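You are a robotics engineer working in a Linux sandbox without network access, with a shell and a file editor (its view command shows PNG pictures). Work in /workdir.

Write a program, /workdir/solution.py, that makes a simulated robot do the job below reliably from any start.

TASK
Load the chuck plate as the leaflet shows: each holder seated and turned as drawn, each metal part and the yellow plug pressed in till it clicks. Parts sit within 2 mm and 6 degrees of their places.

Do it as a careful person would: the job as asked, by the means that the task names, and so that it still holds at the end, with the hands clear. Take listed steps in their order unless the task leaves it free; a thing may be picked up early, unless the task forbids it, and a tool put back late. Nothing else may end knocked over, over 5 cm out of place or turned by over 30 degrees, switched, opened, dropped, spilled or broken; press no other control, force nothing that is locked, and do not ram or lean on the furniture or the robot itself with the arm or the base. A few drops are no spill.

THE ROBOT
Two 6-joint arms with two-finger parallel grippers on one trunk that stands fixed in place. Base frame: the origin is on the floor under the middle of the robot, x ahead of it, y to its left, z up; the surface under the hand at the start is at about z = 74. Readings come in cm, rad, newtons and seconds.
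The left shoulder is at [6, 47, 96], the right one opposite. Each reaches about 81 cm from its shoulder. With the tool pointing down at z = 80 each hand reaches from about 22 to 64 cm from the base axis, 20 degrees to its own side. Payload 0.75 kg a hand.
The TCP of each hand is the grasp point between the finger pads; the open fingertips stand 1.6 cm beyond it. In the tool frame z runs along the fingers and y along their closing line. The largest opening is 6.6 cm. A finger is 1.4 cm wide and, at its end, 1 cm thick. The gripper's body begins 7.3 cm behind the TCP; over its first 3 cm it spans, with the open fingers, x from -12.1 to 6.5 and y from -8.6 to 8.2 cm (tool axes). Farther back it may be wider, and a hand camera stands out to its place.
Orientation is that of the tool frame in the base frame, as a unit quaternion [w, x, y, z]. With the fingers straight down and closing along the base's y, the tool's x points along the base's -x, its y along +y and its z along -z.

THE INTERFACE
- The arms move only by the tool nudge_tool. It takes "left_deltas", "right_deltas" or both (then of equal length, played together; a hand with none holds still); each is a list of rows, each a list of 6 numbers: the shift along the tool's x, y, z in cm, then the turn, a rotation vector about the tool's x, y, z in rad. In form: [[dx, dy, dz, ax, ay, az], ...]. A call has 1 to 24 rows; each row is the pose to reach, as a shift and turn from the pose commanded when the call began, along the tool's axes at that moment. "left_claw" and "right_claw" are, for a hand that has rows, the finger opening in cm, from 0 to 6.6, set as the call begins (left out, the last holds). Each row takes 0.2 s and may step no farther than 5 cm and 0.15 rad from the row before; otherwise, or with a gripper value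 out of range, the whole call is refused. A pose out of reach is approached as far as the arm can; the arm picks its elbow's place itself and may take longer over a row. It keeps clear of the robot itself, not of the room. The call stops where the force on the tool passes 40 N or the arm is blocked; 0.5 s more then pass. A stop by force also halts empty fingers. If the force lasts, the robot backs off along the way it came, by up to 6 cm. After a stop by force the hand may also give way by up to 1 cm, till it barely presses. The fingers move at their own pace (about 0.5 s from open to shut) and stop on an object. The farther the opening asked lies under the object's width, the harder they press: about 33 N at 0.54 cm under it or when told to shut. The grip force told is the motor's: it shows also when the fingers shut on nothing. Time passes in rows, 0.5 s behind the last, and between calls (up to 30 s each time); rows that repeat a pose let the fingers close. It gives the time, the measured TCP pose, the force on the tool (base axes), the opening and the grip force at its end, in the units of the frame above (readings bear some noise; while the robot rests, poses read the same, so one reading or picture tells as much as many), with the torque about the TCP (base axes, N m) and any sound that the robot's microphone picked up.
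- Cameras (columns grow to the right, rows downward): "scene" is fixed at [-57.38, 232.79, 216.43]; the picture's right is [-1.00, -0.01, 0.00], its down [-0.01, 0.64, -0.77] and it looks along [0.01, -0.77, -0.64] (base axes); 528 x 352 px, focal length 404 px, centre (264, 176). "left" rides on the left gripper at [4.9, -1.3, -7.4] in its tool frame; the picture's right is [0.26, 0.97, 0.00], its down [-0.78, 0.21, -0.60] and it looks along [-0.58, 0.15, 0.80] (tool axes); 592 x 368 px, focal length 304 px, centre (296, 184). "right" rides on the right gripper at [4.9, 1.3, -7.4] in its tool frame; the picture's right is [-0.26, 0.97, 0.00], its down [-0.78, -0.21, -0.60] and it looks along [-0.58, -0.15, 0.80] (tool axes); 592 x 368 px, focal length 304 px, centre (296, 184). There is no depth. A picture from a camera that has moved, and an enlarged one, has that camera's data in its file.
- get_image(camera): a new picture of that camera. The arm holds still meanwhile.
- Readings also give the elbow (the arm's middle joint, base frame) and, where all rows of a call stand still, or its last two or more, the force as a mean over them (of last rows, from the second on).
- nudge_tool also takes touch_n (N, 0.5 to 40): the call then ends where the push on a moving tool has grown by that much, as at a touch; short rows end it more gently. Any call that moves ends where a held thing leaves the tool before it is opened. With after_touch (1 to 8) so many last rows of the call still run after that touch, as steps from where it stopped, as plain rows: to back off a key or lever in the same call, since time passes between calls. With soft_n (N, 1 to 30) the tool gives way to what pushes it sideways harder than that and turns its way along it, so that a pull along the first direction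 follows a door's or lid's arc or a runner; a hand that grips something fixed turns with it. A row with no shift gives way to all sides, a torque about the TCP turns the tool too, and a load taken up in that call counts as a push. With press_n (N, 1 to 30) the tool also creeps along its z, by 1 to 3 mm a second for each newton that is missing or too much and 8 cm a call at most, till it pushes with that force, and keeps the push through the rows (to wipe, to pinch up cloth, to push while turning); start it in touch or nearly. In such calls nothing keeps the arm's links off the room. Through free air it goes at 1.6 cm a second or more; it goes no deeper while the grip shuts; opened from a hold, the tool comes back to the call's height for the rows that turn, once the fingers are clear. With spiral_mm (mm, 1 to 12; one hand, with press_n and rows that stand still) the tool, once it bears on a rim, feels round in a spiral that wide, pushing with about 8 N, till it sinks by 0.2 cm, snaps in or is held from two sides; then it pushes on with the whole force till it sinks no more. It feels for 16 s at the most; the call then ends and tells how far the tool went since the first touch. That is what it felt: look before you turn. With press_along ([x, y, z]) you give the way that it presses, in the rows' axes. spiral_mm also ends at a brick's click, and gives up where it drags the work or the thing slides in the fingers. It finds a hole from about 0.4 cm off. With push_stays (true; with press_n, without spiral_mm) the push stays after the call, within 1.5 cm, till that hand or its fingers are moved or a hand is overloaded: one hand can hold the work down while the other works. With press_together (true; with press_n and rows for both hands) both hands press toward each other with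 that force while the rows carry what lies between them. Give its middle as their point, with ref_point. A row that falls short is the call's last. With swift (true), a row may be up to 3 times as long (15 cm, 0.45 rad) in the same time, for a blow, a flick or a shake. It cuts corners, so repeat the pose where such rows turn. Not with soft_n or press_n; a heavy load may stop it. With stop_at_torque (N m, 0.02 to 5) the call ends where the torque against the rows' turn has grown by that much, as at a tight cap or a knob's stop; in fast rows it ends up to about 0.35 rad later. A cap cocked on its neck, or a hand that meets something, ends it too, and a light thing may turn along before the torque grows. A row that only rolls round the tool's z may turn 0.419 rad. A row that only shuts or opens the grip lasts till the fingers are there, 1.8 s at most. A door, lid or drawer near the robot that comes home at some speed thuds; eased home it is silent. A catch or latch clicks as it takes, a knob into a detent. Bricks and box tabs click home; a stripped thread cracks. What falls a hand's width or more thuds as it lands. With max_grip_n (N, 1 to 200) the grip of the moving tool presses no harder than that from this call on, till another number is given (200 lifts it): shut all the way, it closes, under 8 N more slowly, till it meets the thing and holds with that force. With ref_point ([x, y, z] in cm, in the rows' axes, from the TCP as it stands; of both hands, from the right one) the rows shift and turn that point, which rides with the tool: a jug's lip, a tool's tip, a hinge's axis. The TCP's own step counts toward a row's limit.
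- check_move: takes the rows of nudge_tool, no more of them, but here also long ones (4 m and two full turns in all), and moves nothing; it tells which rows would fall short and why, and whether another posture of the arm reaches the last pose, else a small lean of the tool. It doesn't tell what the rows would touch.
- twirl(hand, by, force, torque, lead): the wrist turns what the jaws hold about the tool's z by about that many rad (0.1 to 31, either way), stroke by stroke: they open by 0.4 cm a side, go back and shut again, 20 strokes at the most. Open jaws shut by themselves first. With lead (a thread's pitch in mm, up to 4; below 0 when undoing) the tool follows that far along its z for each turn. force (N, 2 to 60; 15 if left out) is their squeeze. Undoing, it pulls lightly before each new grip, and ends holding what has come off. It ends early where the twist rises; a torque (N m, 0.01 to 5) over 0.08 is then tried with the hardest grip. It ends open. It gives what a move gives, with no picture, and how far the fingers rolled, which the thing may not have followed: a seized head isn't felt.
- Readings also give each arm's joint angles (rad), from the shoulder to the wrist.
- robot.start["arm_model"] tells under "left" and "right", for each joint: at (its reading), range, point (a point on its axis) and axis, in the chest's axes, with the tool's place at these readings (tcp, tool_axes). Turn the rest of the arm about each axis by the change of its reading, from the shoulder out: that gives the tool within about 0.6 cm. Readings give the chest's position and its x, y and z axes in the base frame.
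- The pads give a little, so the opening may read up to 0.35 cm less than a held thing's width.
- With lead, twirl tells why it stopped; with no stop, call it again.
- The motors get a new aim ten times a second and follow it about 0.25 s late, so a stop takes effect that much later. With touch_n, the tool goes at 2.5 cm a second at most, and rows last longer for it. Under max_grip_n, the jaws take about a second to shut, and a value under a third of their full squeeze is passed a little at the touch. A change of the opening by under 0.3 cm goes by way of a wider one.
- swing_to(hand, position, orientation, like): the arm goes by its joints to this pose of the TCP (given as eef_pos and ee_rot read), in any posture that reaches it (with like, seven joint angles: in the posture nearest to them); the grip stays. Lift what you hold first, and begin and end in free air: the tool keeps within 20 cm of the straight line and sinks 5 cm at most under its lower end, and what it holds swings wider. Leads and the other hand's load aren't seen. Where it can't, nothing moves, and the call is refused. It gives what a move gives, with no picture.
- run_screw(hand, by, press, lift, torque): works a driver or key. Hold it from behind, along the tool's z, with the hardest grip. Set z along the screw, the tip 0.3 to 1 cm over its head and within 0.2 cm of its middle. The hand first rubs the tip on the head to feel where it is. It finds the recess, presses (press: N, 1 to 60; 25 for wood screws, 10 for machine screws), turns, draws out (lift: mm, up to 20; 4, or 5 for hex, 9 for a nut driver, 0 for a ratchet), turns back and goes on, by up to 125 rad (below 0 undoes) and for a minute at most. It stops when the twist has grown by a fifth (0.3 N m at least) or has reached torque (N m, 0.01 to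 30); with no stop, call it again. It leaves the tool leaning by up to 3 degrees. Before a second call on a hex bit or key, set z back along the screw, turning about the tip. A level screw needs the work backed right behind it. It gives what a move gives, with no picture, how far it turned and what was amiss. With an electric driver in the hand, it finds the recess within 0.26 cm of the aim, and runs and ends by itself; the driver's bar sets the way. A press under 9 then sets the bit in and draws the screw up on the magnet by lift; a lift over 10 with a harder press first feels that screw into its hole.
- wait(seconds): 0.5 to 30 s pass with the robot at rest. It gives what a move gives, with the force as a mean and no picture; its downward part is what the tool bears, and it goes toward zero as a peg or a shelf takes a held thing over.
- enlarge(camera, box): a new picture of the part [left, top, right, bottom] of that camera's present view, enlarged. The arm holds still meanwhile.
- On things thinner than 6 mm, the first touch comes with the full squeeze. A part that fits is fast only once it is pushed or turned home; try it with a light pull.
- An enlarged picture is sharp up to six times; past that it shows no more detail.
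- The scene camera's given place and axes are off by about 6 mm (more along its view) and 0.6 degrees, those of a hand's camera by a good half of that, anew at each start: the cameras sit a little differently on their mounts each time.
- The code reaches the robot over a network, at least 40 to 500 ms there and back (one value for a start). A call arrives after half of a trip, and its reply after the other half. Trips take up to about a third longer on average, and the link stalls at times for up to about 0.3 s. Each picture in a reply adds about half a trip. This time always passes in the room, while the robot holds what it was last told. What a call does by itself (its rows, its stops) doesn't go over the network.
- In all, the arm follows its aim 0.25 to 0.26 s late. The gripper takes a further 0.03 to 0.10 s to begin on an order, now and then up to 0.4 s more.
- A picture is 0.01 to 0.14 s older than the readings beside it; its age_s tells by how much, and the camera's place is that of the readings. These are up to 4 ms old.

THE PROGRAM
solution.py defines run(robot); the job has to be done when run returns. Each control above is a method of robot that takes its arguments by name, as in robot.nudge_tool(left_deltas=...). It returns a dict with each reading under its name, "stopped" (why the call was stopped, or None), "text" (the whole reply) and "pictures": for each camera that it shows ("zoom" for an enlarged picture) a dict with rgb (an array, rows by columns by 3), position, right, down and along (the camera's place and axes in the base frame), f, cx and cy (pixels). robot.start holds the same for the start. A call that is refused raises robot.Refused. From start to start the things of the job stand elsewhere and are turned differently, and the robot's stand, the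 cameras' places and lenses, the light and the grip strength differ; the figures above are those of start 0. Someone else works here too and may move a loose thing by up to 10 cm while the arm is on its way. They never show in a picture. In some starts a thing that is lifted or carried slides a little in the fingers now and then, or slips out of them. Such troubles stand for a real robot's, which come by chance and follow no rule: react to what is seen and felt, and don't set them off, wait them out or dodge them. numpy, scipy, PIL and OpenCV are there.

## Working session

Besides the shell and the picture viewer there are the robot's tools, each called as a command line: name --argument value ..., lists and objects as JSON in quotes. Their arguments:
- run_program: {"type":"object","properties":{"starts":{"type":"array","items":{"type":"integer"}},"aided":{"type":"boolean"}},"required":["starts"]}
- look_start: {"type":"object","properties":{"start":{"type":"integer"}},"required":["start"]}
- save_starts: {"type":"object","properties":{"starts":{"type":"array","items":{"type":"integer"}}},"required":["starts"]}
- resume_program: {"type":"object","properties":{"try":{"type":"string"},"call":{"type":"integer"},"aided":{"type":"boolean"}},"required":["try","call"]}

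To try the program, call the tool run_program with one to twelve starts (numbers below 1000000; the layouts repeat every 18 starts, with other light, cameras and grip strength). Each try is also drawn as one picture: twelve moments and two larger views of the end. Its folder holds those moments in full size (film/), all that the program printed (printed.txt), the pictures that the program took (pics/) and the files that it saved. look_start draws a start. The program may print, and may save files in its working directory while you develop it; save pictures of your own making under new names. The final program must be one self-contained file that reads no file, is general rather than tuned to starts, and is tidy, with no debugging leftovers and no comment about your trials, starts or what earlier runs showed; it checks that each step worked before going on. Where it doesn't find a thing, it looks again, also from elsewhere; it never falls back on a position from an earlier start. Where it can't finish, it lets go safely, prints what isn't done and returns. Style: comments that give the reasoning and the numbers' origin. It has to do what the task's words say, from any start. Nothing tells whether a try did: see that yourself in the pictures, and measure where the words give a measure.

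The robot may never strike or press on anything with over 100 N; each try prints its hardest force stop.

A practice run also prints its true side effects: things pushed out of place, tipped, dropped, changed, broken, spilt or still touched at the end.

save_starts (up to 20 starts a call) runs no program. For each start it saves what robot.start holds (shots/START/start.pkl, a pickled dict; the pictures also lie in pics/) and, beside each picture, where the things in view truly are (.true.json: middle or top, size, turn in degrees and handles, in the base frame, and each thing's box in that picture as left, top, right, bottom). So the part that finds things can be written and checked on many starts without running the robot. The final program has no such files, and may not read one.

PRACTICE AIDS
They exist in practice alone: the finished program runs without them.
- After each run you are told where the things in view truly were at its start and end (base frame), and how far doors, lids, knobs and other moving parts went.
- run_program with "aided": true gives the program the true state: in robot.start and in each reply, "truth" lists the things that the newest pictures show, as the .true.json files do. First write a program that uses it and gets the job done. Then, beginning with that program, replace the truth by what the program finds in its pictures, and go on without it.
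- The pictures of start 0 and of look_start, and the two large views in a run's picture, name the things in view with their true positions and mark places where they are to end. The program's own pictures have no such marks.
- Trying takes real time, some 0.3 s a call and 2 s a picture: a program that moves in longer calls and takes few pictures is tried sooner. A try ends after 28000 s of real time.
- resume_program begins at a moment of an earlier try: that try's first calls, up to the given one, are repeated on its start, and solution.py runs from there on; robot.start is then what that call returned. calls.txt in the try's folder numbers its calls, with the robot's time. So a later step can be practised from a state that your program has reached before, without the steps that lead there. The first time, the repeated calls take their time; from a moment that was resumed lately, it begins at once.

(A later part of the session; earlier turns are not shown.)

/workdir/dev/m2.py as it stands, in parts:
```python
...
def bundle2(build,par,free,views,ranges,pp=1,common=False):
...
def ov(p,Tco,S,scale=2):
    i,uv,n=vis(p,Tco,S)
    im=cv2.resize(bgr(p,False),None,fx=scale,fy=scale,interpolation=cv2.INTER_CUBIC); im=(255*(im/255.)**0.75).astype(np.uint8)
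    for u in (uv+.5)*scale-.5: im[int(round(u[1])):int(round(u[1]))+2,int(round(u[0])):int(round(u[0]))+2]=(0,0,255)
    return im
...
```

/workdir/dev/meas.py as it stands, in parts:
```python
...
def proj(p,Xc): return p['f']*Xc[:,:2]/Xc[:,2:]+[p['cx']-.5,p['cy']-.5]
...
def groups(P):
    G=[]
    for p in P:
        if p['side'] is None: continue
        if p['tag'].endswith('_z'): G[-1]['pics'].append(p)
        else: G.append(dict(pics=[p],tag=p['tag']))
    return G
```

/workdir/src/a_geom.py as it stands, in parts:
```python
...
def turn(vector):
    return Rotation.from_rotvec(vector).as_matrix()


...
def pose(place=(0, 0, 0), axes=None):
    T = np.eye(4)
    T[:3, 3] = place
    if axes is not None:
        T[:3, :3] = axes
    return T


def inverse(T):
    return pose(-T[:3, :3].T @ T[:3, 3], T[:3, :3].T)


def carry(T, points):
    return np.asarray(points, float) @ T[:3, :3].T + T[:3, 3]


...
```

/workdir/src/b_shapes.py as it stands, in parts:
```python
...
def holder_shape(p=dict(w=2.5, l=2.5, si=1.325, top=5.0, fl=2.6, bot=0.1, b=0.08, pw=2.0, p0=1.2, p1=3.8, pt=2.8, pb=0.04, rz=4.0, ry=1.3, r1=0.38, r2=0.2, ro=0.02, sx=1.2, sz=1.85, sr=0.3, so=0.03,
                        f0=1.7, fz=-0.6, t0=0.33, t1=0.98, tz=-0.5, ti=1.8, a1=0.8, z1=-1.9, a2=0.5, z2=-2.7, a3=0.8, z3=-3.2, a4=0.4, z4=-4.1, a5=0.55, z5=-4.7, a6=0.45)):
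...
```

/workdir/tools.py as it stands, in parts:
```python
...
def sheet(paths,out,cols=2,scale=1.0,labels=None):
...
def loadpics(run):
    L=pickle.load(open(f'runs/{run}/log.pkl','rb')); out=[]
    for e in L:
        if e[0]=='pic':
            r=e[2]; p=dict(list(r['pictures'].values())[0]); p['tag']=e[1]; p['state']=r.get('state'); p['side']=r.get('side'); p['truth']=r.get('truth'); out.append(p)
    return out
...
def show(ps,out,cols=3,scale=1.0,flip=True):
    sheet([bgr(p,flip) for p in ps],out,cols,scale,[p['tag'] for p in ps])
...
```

View /workdir/tmp/a.png

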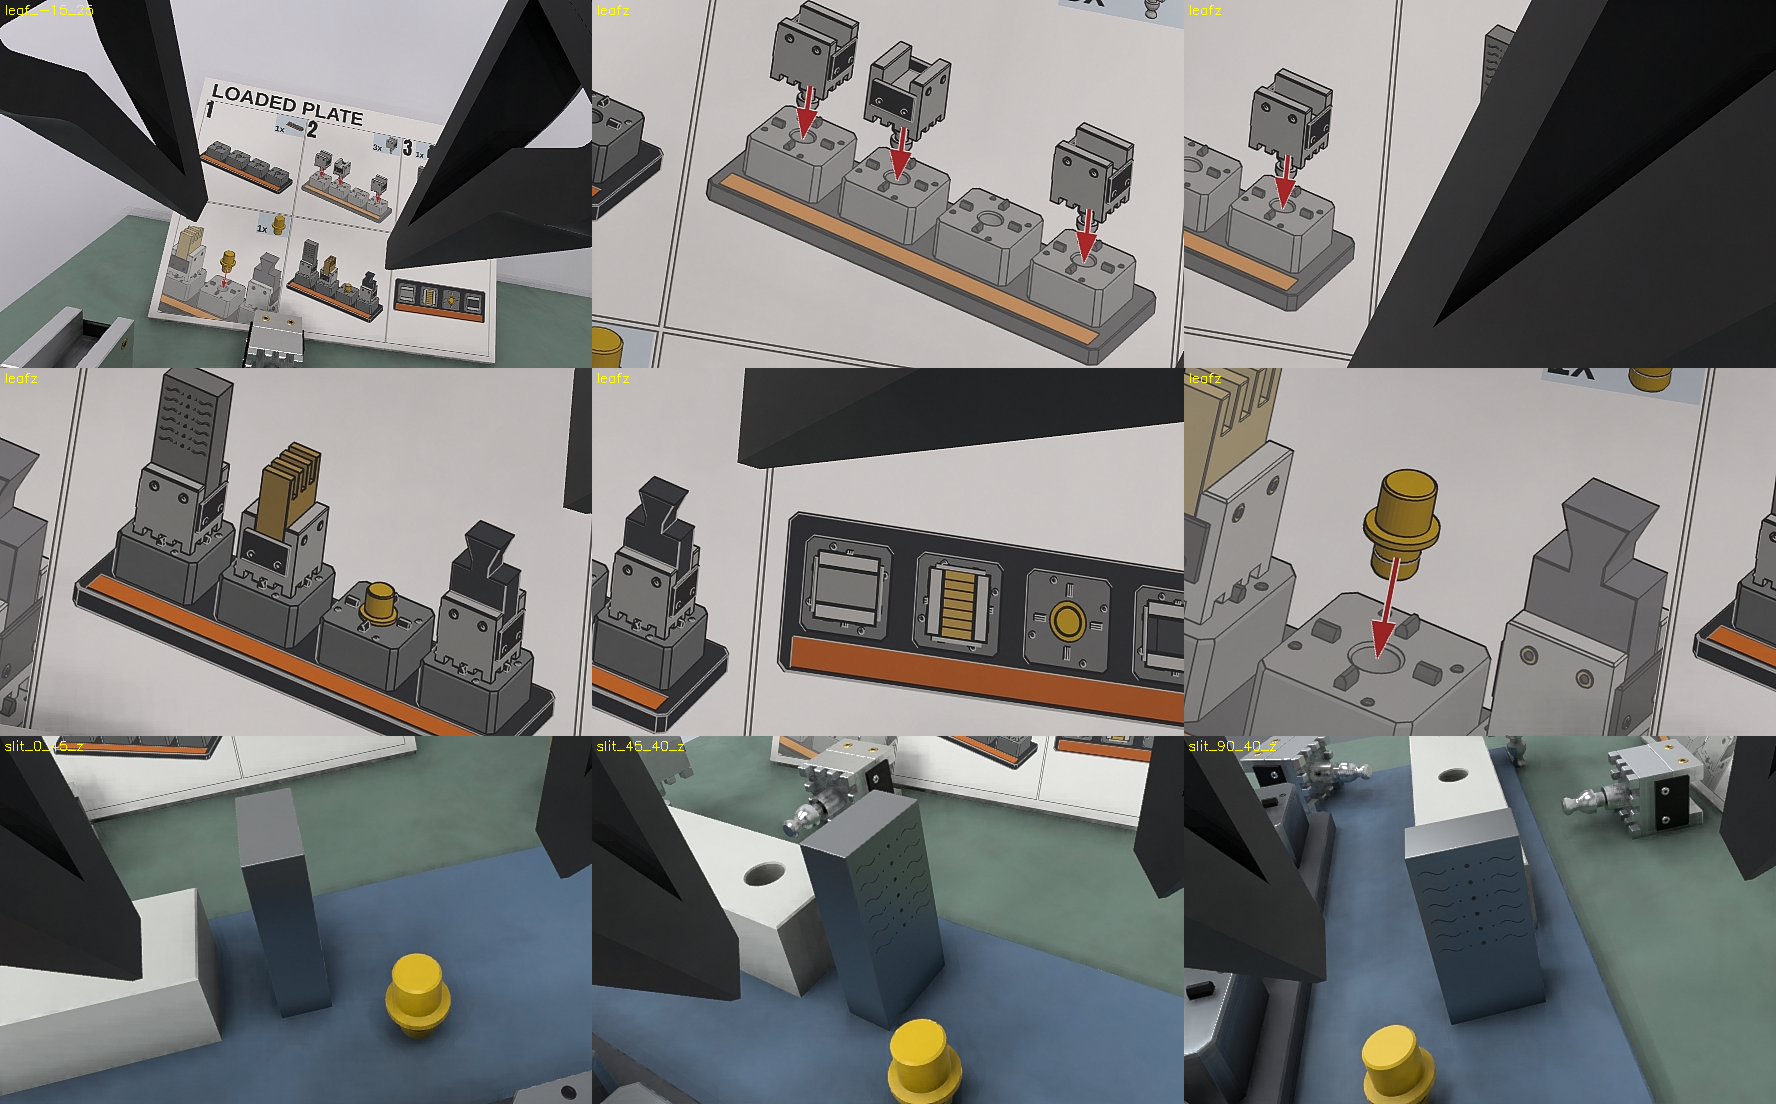

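```bash
cd /workdir; cat > dev/m3.py <<'E'
import sys; sys.path.insert(0,'/workdir/dev')
from m2 import *
TT,bp=pickle.load(open('tmp/T2.pkl','rb')); print({k:round(v,3) for k,v in bp.items()})
ALL=groups(loadpics('004_start0'))
def Rz(d): return turn(EZ*d*DEG)
def get(prefix,T):
    G=[dict(g) for g in ALL if g['tag'].startswith(prefix) and g['tag'] in TT]
    for g in G: g['T']=TT[g['tag']]@inverse(O)@T; g['pics']=g['pics'][-1:]
    return G
up=get('h_up',pose([57.7,29.9,79.0],Rz(-93+90)))
ly=get('h_ly',pose([40,29.3,77.5],Rz(-23.6)@turn(EY*-np.pi/2)))
par=dict(holder_shape.__defaults__[0])
for G in (up,ly):
    bundle2(holder_shape,par,[],G,[8,6,4,3,2],common=True); bundle2(holder_shape,par,[],G,[3,2,2])
G=up+ly
bundle2(holder_shape,par,[k for k in par if k not in('w','top')],G,[2,2,2,1.5,1.5])
print([g['res'] for g in G])
S=holder_shape(par); print(len(S.points))
def crop(g,S):
    p=g['pics'][-1]; im=ov(p,g['T'],S,2); u=proj(p,carry(g['T'],np.zeros((1,3))))[0]*2
    x=int(np.clip(u[0]-280,0,1184-560)); y=int(np.clip(u[1]-260,0,736-520)); return cv2.rotate(im[y:y+520,x:x+560],cv2.ROTATE_180)
sheet([crop(g,S) for g in G],'tmp/a.png',3)
out=[]
for name,fn,T in (('punch',punch_shape,pose([41,-19,78.8],Rz(114+90))),('slit',slit_shape,pose([51.3,1.2,80.1],Rz(-91+90))),('plug',plug_shape,pose([46.7,-3.9,77]))):
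    G=get(name,T); par=dict(fn.__defaults__[0])
    if name=='plug': G+=get('slit_45',T)+get('slit_0',T)
    bundle2(fn,par,[],G,[8,6,4,3,2],common=True); bundle2(fn,par,[],G,[3,2,2])
    bundle2(fn,par,[k for k in par if k not in('h','top','o') and par[k]!=0],G,[2,2,2,1.5,1.5]); print([g['res'] for g in G])
    S=fn(par); out+=[crop(g,S) for g in G[:3]]
sheet(out,'tmp/b.png',3)
E
time python3 dev/m3.py
```

```text
{'pb': np.float64(0.039), 'pc': np.float64(0.548), 'cw': np.float64(3.475), 'cc': np.float64(0.459), 'cb': np.float64(0.02), 'h1': np.float64(1.087), 'h2': np.float64(0.97), 'hd': np.float64(0.18), 'q0': np.float64(1.867), 'q1': np.float64(2.786), 'qw': np.float64(0.244), 'qt': np.float64(0.099), 'qs': np.float64(0.282), 'qz': np.float64(0.556), 'sr': np.float64(0.229), 'sa': np.float64(2.903), 'sb': np.float64(1.354), 'sz': np.float64(0.013), 'cz': np.float64(-0.009), 'pz': np.float64(1.556), 'rz': np.float64(4.725), 'tz': np.float64(2.113), 's0': np.float64(-5.422), 's1': np.float64(-3.209), 'sy': np.float64(17.5), 'rh': np.float64(1.052), 'cx': np.float64(-0.003), 'rb': np.float64(0.08)}
l=2.512 si=1.316 fl=2.630 bot=0.121 b=0.048 pw=1.987 p0=1.239 p1=3.786 pt=2.811 pb=0.040 rz=3.964 ry=1.309 r1=0.378 r2=0.194 ro=0.033 sx=1.199 sz=1.924 sr=0.287 so=0.036 f0=1.724 fz=-0.557 t0=0.313 t1=0.950 tz=-0.419 ti=1.860 a1=0.787 z1=-1.864 a2=0.510 z2=-2.650 a3=0.856 z3=-3.199 a4=0.411 z4=-4.079 a5=0.607 z5=-4.648 a6=0.464
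[(417, 0.61), (538, 0.53), (436, 0.55), (513, 0.58), (784, 0.47), (725, 0.49), (792, 0.4), (845, 0.5), (649, 0.59)]
2504
w=1.268 l=2.460 sh=1.074 n=0.729 nz=1.738 hd=1.581 b=0.002
[(149, 0.37), (116, 0.39), (86, 0.46), (168, 0.57), (95, 0.57), (140, 0.32)]
w=1.313 l=2.412 z0=4.217 dz=0.801 r=0.096
[(26, 0.33), (114, 0.27), (33, 0.38)]
k=1.135 kb=0.102 f=1.551 f0=-0.297 s=0.878 sb=-0.084
[(155, 0.29), (116, 0.18), (149, 0.24)]
real	1m1.509s
user	1m22.931s
sys	0m2.176s
```

View /workdir/tmp/a.png

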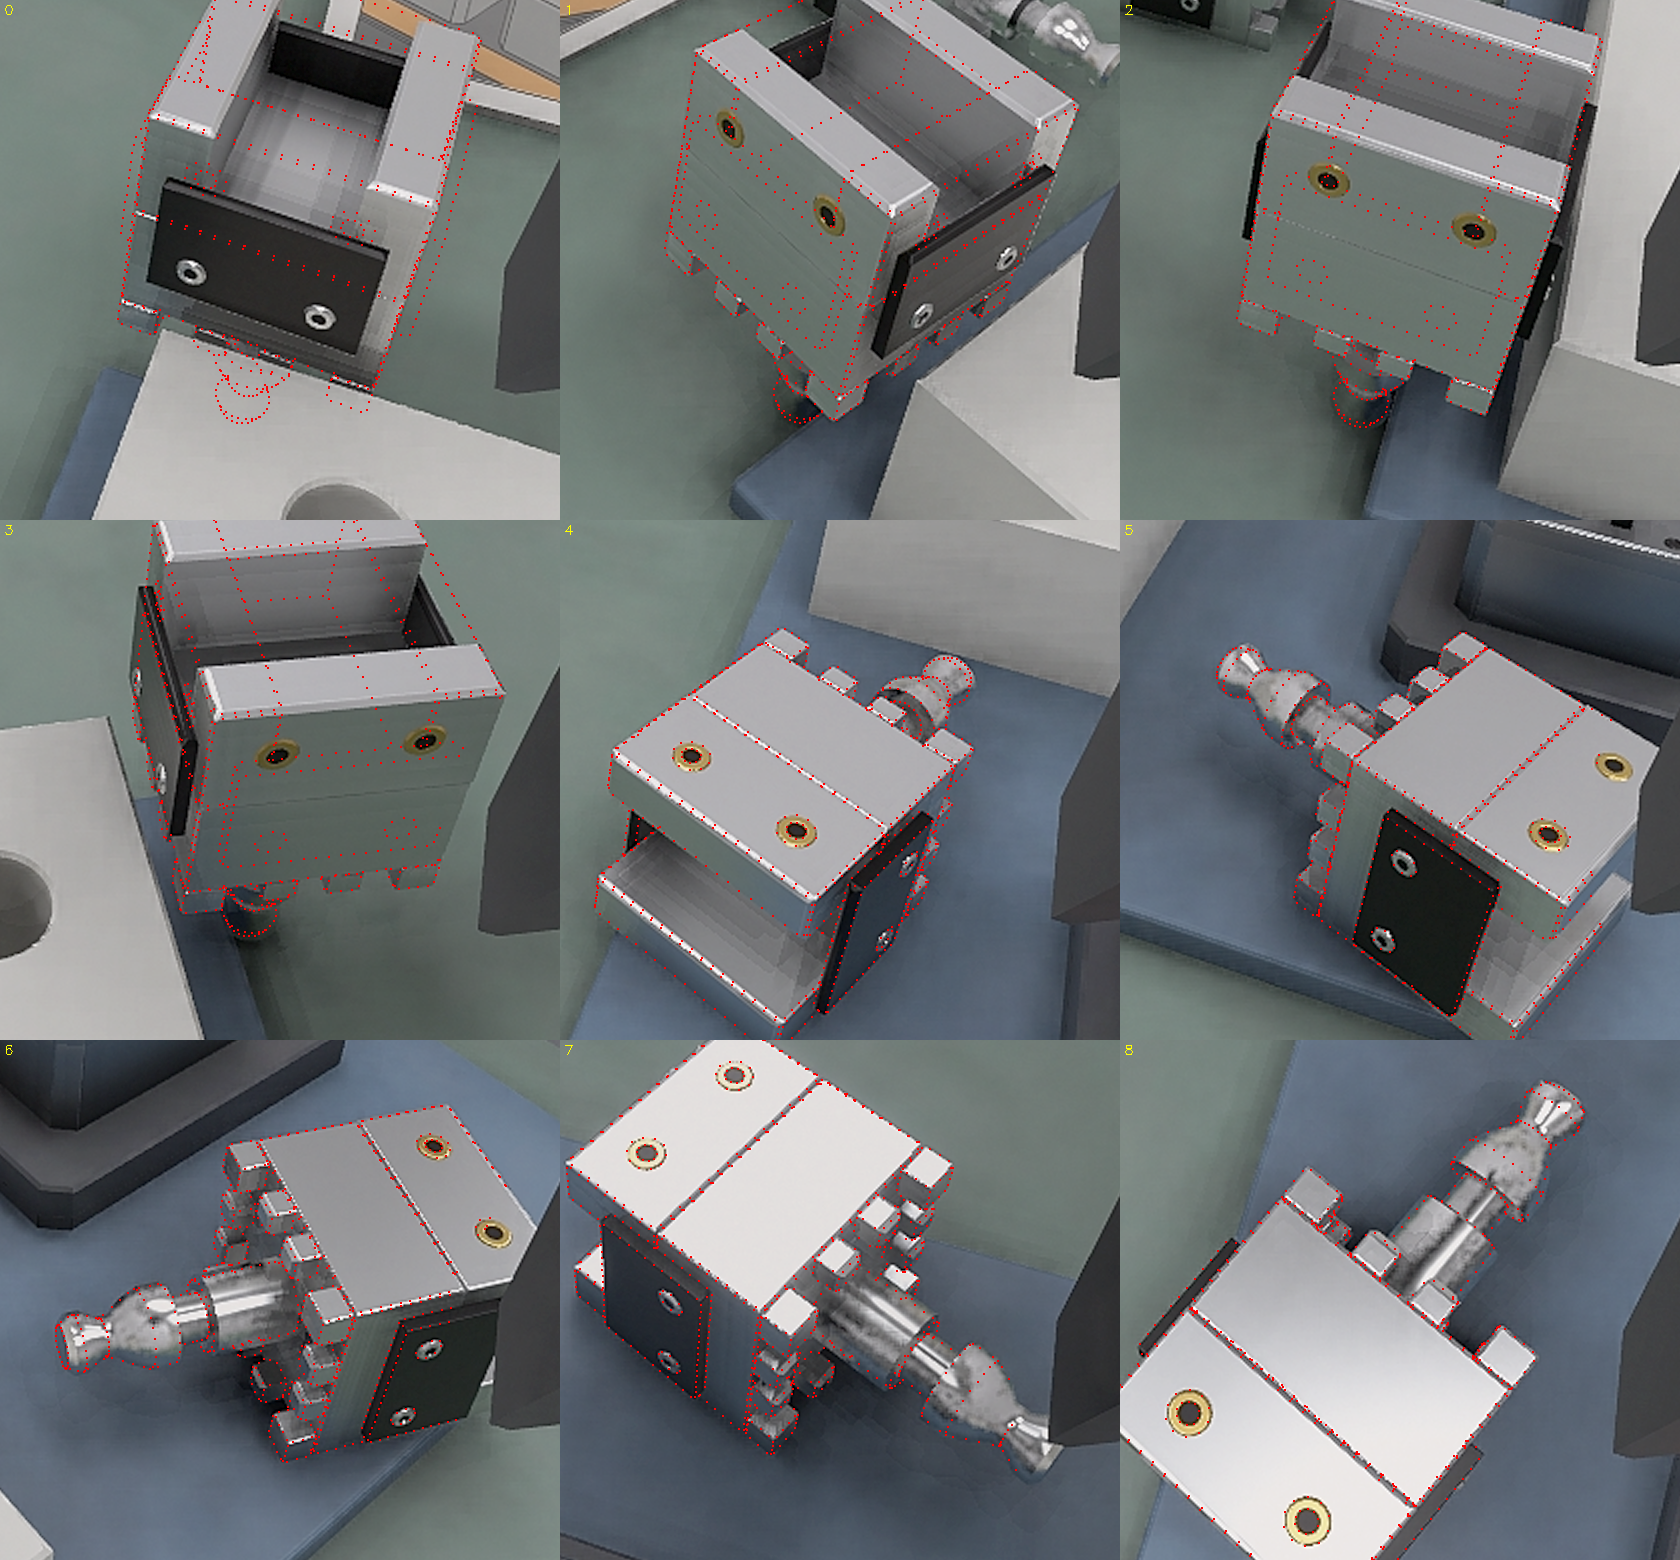

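View /workdir/tmp/b.png

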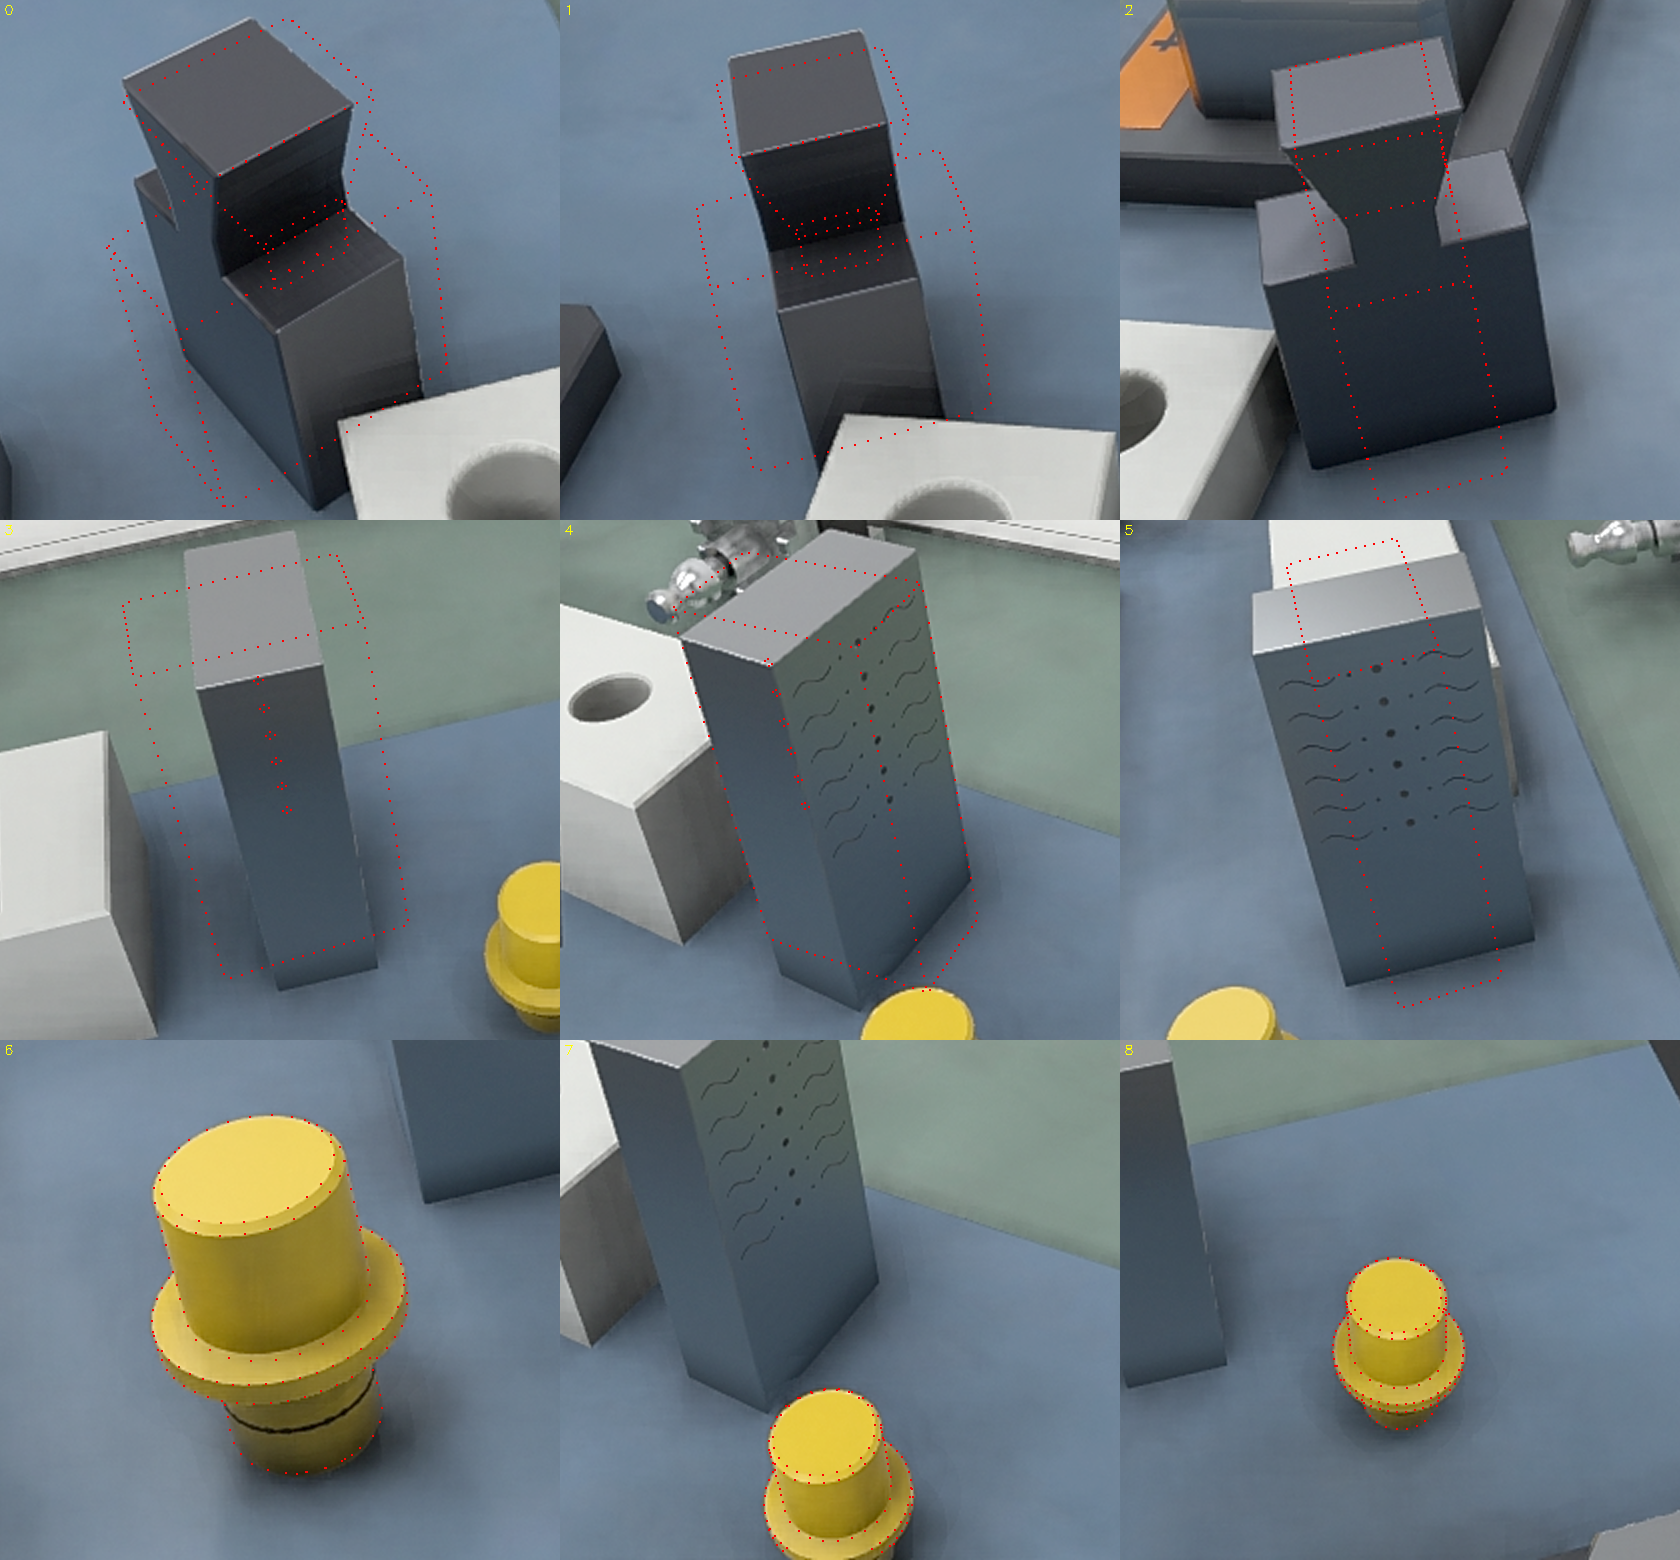

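```bash
cd /workdir; sed -i 's/Rz(-93+90)/Rz(-93)/; s/Rz(114+90)/Rz(114)/; s/Rz(-91+90)/Rz(-91)/' dev/m3.py; export OMP_NUM_THREADS=1; time python3 dev/m3.py | tail -n +2
```

```text
l=2.510 si=1.311 fl=2.623 bot=0.121 b=0.046 pw=1.996 p0=1.240 p1=3.740 pt=2.801 pb=0.040 rz=3.951 ry=1.303 r1=0.375 r2=0.187 ro=0.034 sx=1.199 sz=1.927 sr=0.283 so=0.037 f0=1.722 fz=-0.554 t0=0.311 t1=0.949 tz=-0.420 ti=1.862 a1=0.786 z1=-1.864 a2=0.510 z2=-2.650 a3=0.858 z3=-3.214 a4=0.413 z4=-4.077 a5=0.612 z5=-4.647 a6=0.463
[(534, 0.37), (721, 0.35), (680, 0.41), (702, 0.4), (782, 0.41), (719, 0.5), (792, 0.39), (844, 0.49), (647, 0.58)]
2520
w=1.281 l=2.468 sh=0.974 n=0.805 nz=1.859 hd=1.610 b=0.005
[(358, 0.43), (295, 0.26), (323, 0.32), (351, 0.44), (340, 0.46), (224, 0.52)]
w=1.268 l=2.434 z0=4.119 dz=0.884 r=0.091
[(122, 0.18), (186, 0.13), (152, 0.11)]
k=1.135 kb=0.102 f=1.551 f0=-0.297 s=0.878 sb=-0.084
[(155, 0.29), (116, 0.18), (149, 0.24)]
real	1m1.084s
user	0m59.044s
sys	0m2.003s
```

View /workdir/tmp/b.png

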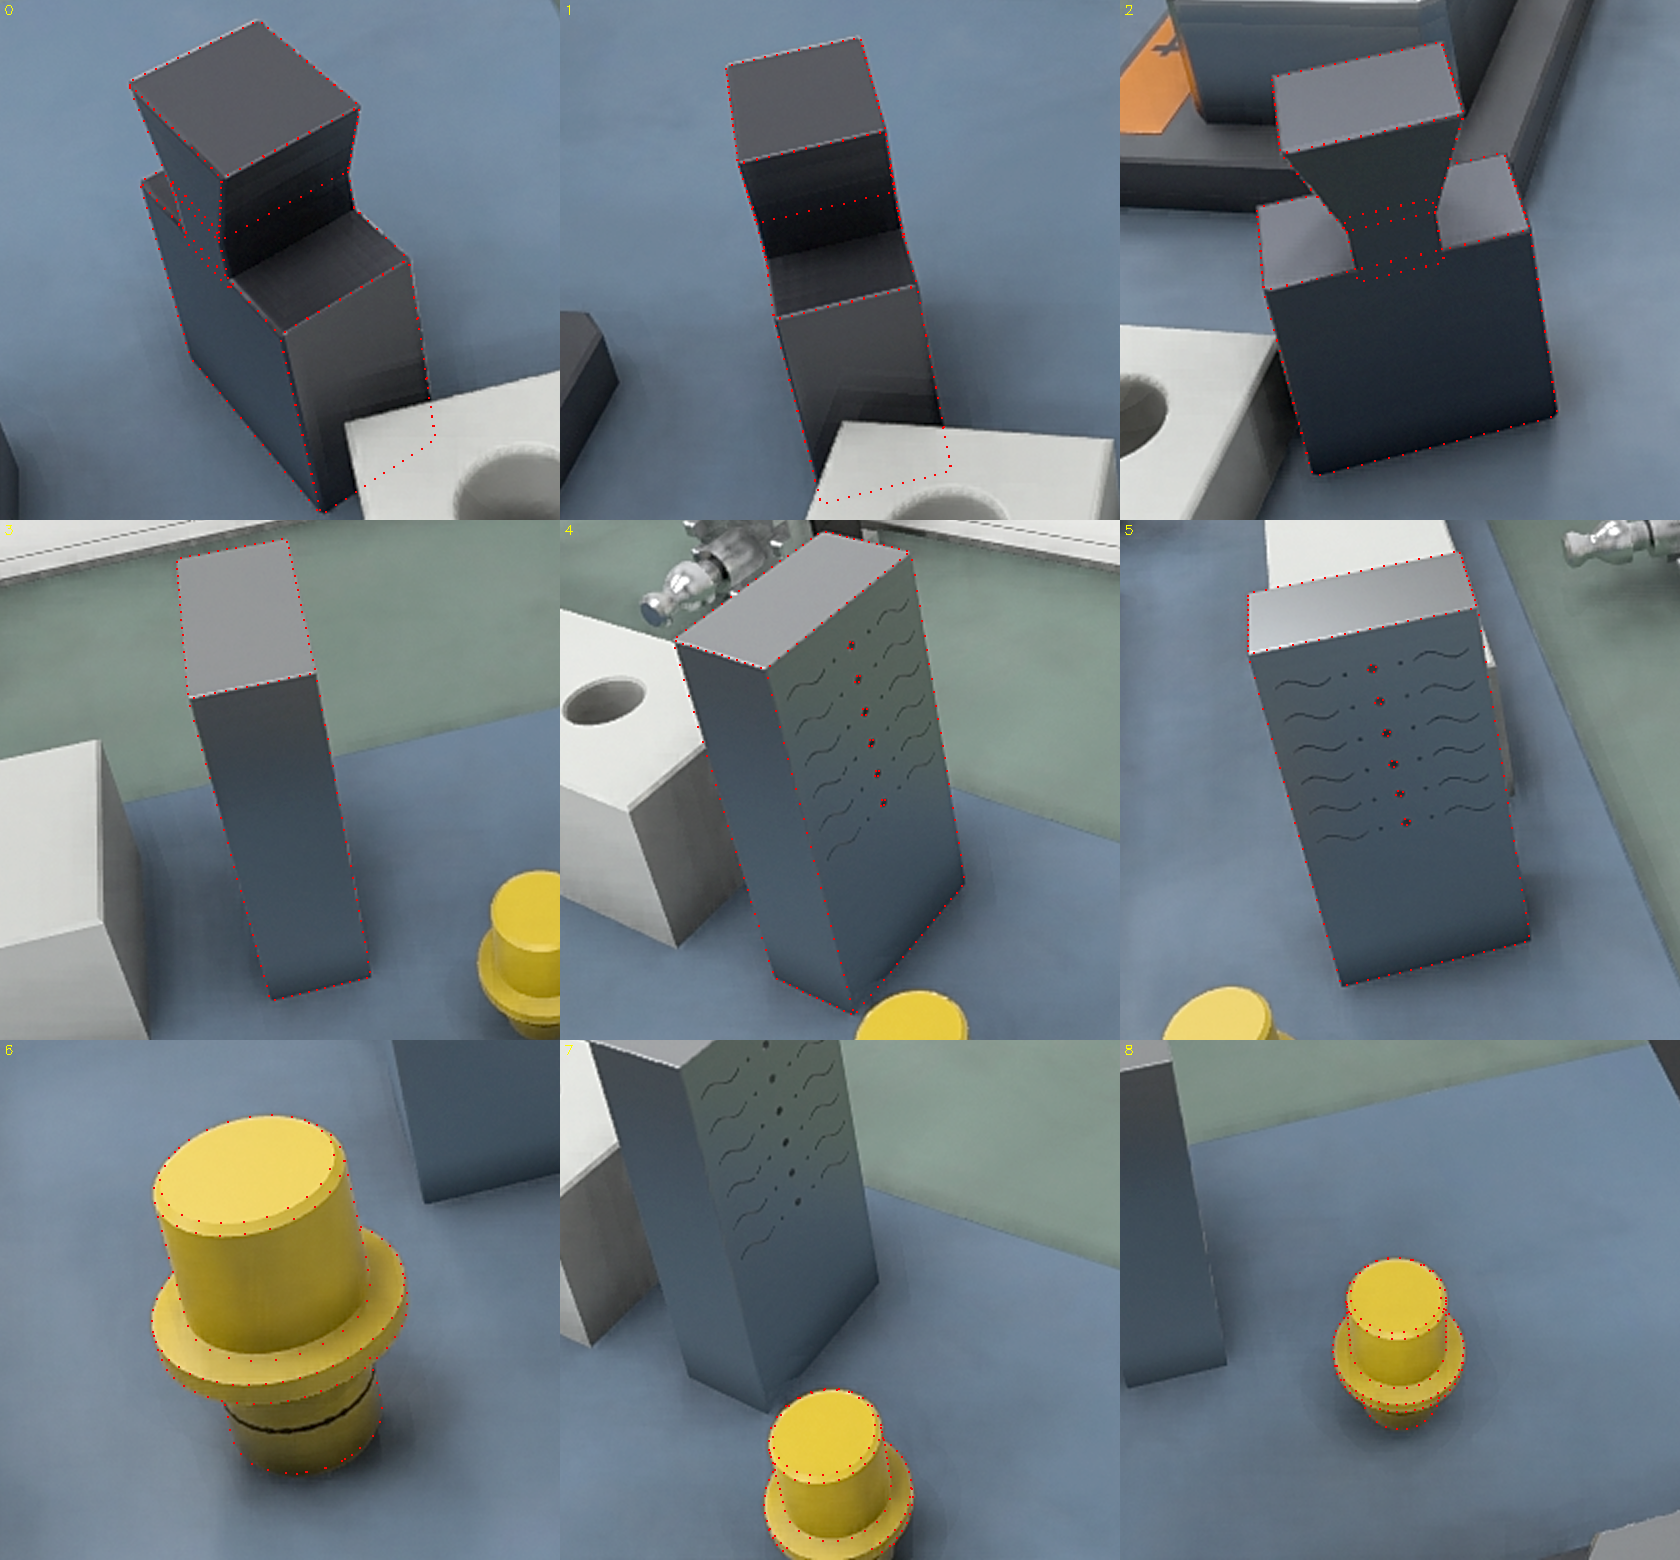

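```bash
cd /workdir; python3 -c "
from tools import *
P=loadpics('005_start0')
show([p for p in P if p['tag'] in ('grip_0_6.6_z','grip_90_6.6_z','grip_180_6.6_z','grip_0_2.0_z','self_6.6','self_2')],'tmp/a.png',3,1)
"
```

```text
(no output)
```

View /workdir/tmp/a.png

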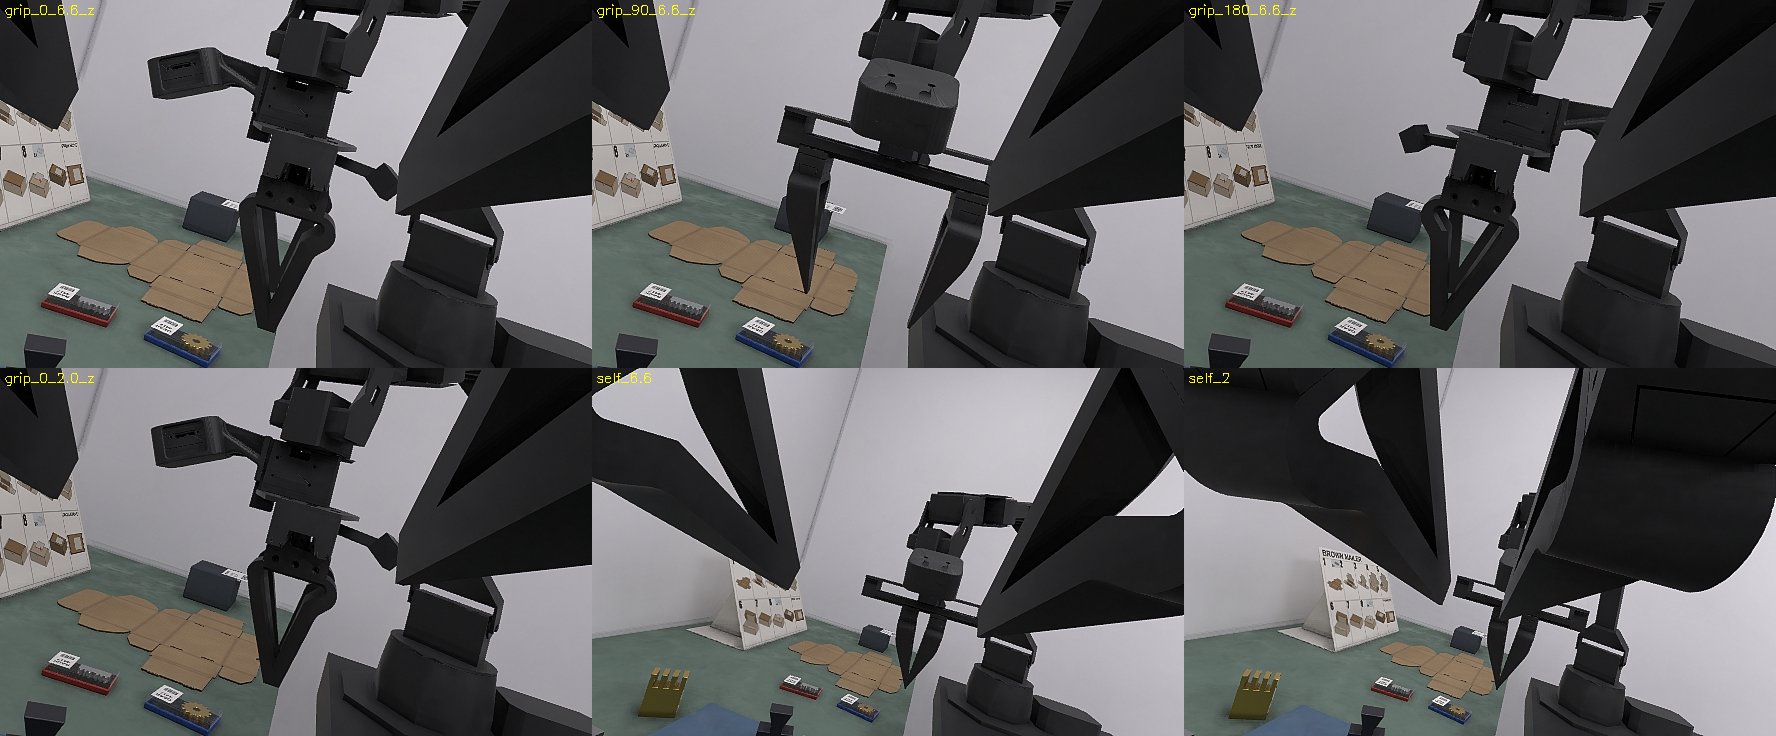

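```bash
cd /workdir; python3 - <<'E'
import json,glob,pickle
for s in range(18):
    d={}
    for f in glob.glob(f'shots/{s}/pics/*.true.json'):
        for t in json.load(open(f))['things']: d[t['name']]=t
    st=pickle.load(open(f'shots/{s}/start.pkl','rb'))
    print(s,d.get('chuck plate',{}).get('centre'),[(k,t['centre'],t.get('size'),t.get('yaw'),t.get('tilt')) for k,t in d.items() if 'leaf' in k], st['chest position'], st['arm_model']['left']['point'][1])
from tools import *
L=loadpics('005_start0')
names={}
for p in L:
    for t in p['truth'] or []: names[t['name']]=t
for k,t in names.items():
    if not any(w in k for w in('wall','ear','wing','top','holder')): print(k,{a:b for a,b in t.items() if a not in('name','box')})
show([p for p in L if p['tag'].startswith('wide')][:12],'tmp/a.png',4,0.8)
E
```

```text
0 [35.7, 5.0, 77.9] [] [0.01, -0.0, 95.99] [6.0, 47.0, 0.0]
1 [35.7, 5.0, 77.9] [] [0.01, -0.0, 96.0] [6.0, 47.0, 0.0]
2 [35.7, 0.0, 77.9] [] [0.0, -0.01, 96.0] [6.0, 47.0, 0.0]
3 [35.7, -5.0, 77.9] [('chuck plate leaflet', [76.4, 0.4, 87.3], [42.0, 19.3, 26.5], -84.0, 0)] [0.0, -0.0, 96.02] [6.0, 47.0, 0.0]
4 [35.7, 15.0, 77.9] [] [-0.0, 0.0, 96.0] [6.0, 47.0, 0.0]
5 [35.7, -5.0, 77.9] [] [0.01, -0.01, 96.01] [6.0, 47.0, 0.0]
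6 [40.7, 10.0, 77.9] [] [0.0, -0.01, 96.0] [6.0, 47.0, 0.0]
7 [35.7, -5.0, 77.9] [('chuck plate leaflet', [76.4, -8.3, 87.3], [42.0, 19.3, 26.5], -93.0, 0)] [0.03, 0.01, 96.01] [6.0, 47.0, 0.0]
8 [35.7, -5.0, 77.9] [] [0.0, 0.02, 95.99] [6.0, 47.0, 0.0]
9 [35.7, 0.0, 77.9] [] [0.01, -0.0, 96.0] [6.0, 47.0, 0.0]
10 [40.7, -10.0, 77.9] [] [0.01, 0.01, 96.0] [6.0, 47.0, 0.0]
11 [35.7, -5.0, 77.9] [] [0.01, -0.01, 96.01] [6.0, 47.0, 0.0]
12 None [] [0.01, -0.01, 96.01] [6.0, 47.0, 0.0]
13 [35.7, -10.0, 77.9] [] [0.01, -0.01, 96.0] [6.0, 47.0, 0.0]
14 [35.7, -5.0, 77.9] [] [0.0, -0.01, 95.99] [6.0, 47.0, 0.0]
15 [35.7, 0.0, 77.9] [] [0.0, 0.01, 96.0] [6.0, 47.0, 0.0]
16 [35.7, -10.0, 77.9] [] [-0.03, 0.01, 96.0] [6.0, 47.0, 0.0]
17 [35.7, -5.0, 77.9] [] [0.0, 0.01, 95.98] [6.0, 47.0, 0.0]
slit block {'centre': [51.3, 1.2, 80.1], 'size': [2.6, 4.9, 10.2], 'yaw': -91.0, 'tilt': 0, 'foot_top_z': [75.0, 85.2]}
brass comb {'centre': [61.3, -20.7, 77.3], 'size': [2.6, 4.9, 6.6], 'yaw': -55.0, 'tilt': 0, 'foot_top_z': [74.0, 80.6]}
dovetail punch {'centre': [41.0, -19.0, 78.8], 'size': [2.6, 4.9, 7.6], 'yaw': 114.0, 'tilt': 0, 'foot_top_z': [75.0, 82.6]}
blanking plug {'centre': [46.7, -3.9, 77.0], 'size': [3.0, 3.0, 4.0], 'yaw': 134.0, 'tilt': 0, 'foot_top_z': [75.0, 79.0]}
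chuck plate {'centre': [35.7, 5.0, 77.9], 'size': [37.0, 11.6, 5.8], 'yaw': -90.0, 'tilt': 0, 'foot_top_z': [75.0, 80.7]}
chuck kit board {'centre': [42.0, 3.0, 76.9], 'size': [60.0, 30.0, 5.8], 'yaw': -90.0, 'tilt': 0, 'foot_top_z': [74.0, 79.8]}
blue parts case {'centre': [34.0, -46.0, 74.8], 'size': [8.8, 5.0, 1.7], 'yaw': -8.0, 'tilt': 0, 'foot_top_z': [74.0, 75.7]}
red parts case {'centre': [48.0, -45.5, 74.8], 'size': [8.8, 5.0, 1.7], 'yaw': 7.0, 'tilt': 0, 'foot_top_z': [74.0, 75.7]}
```

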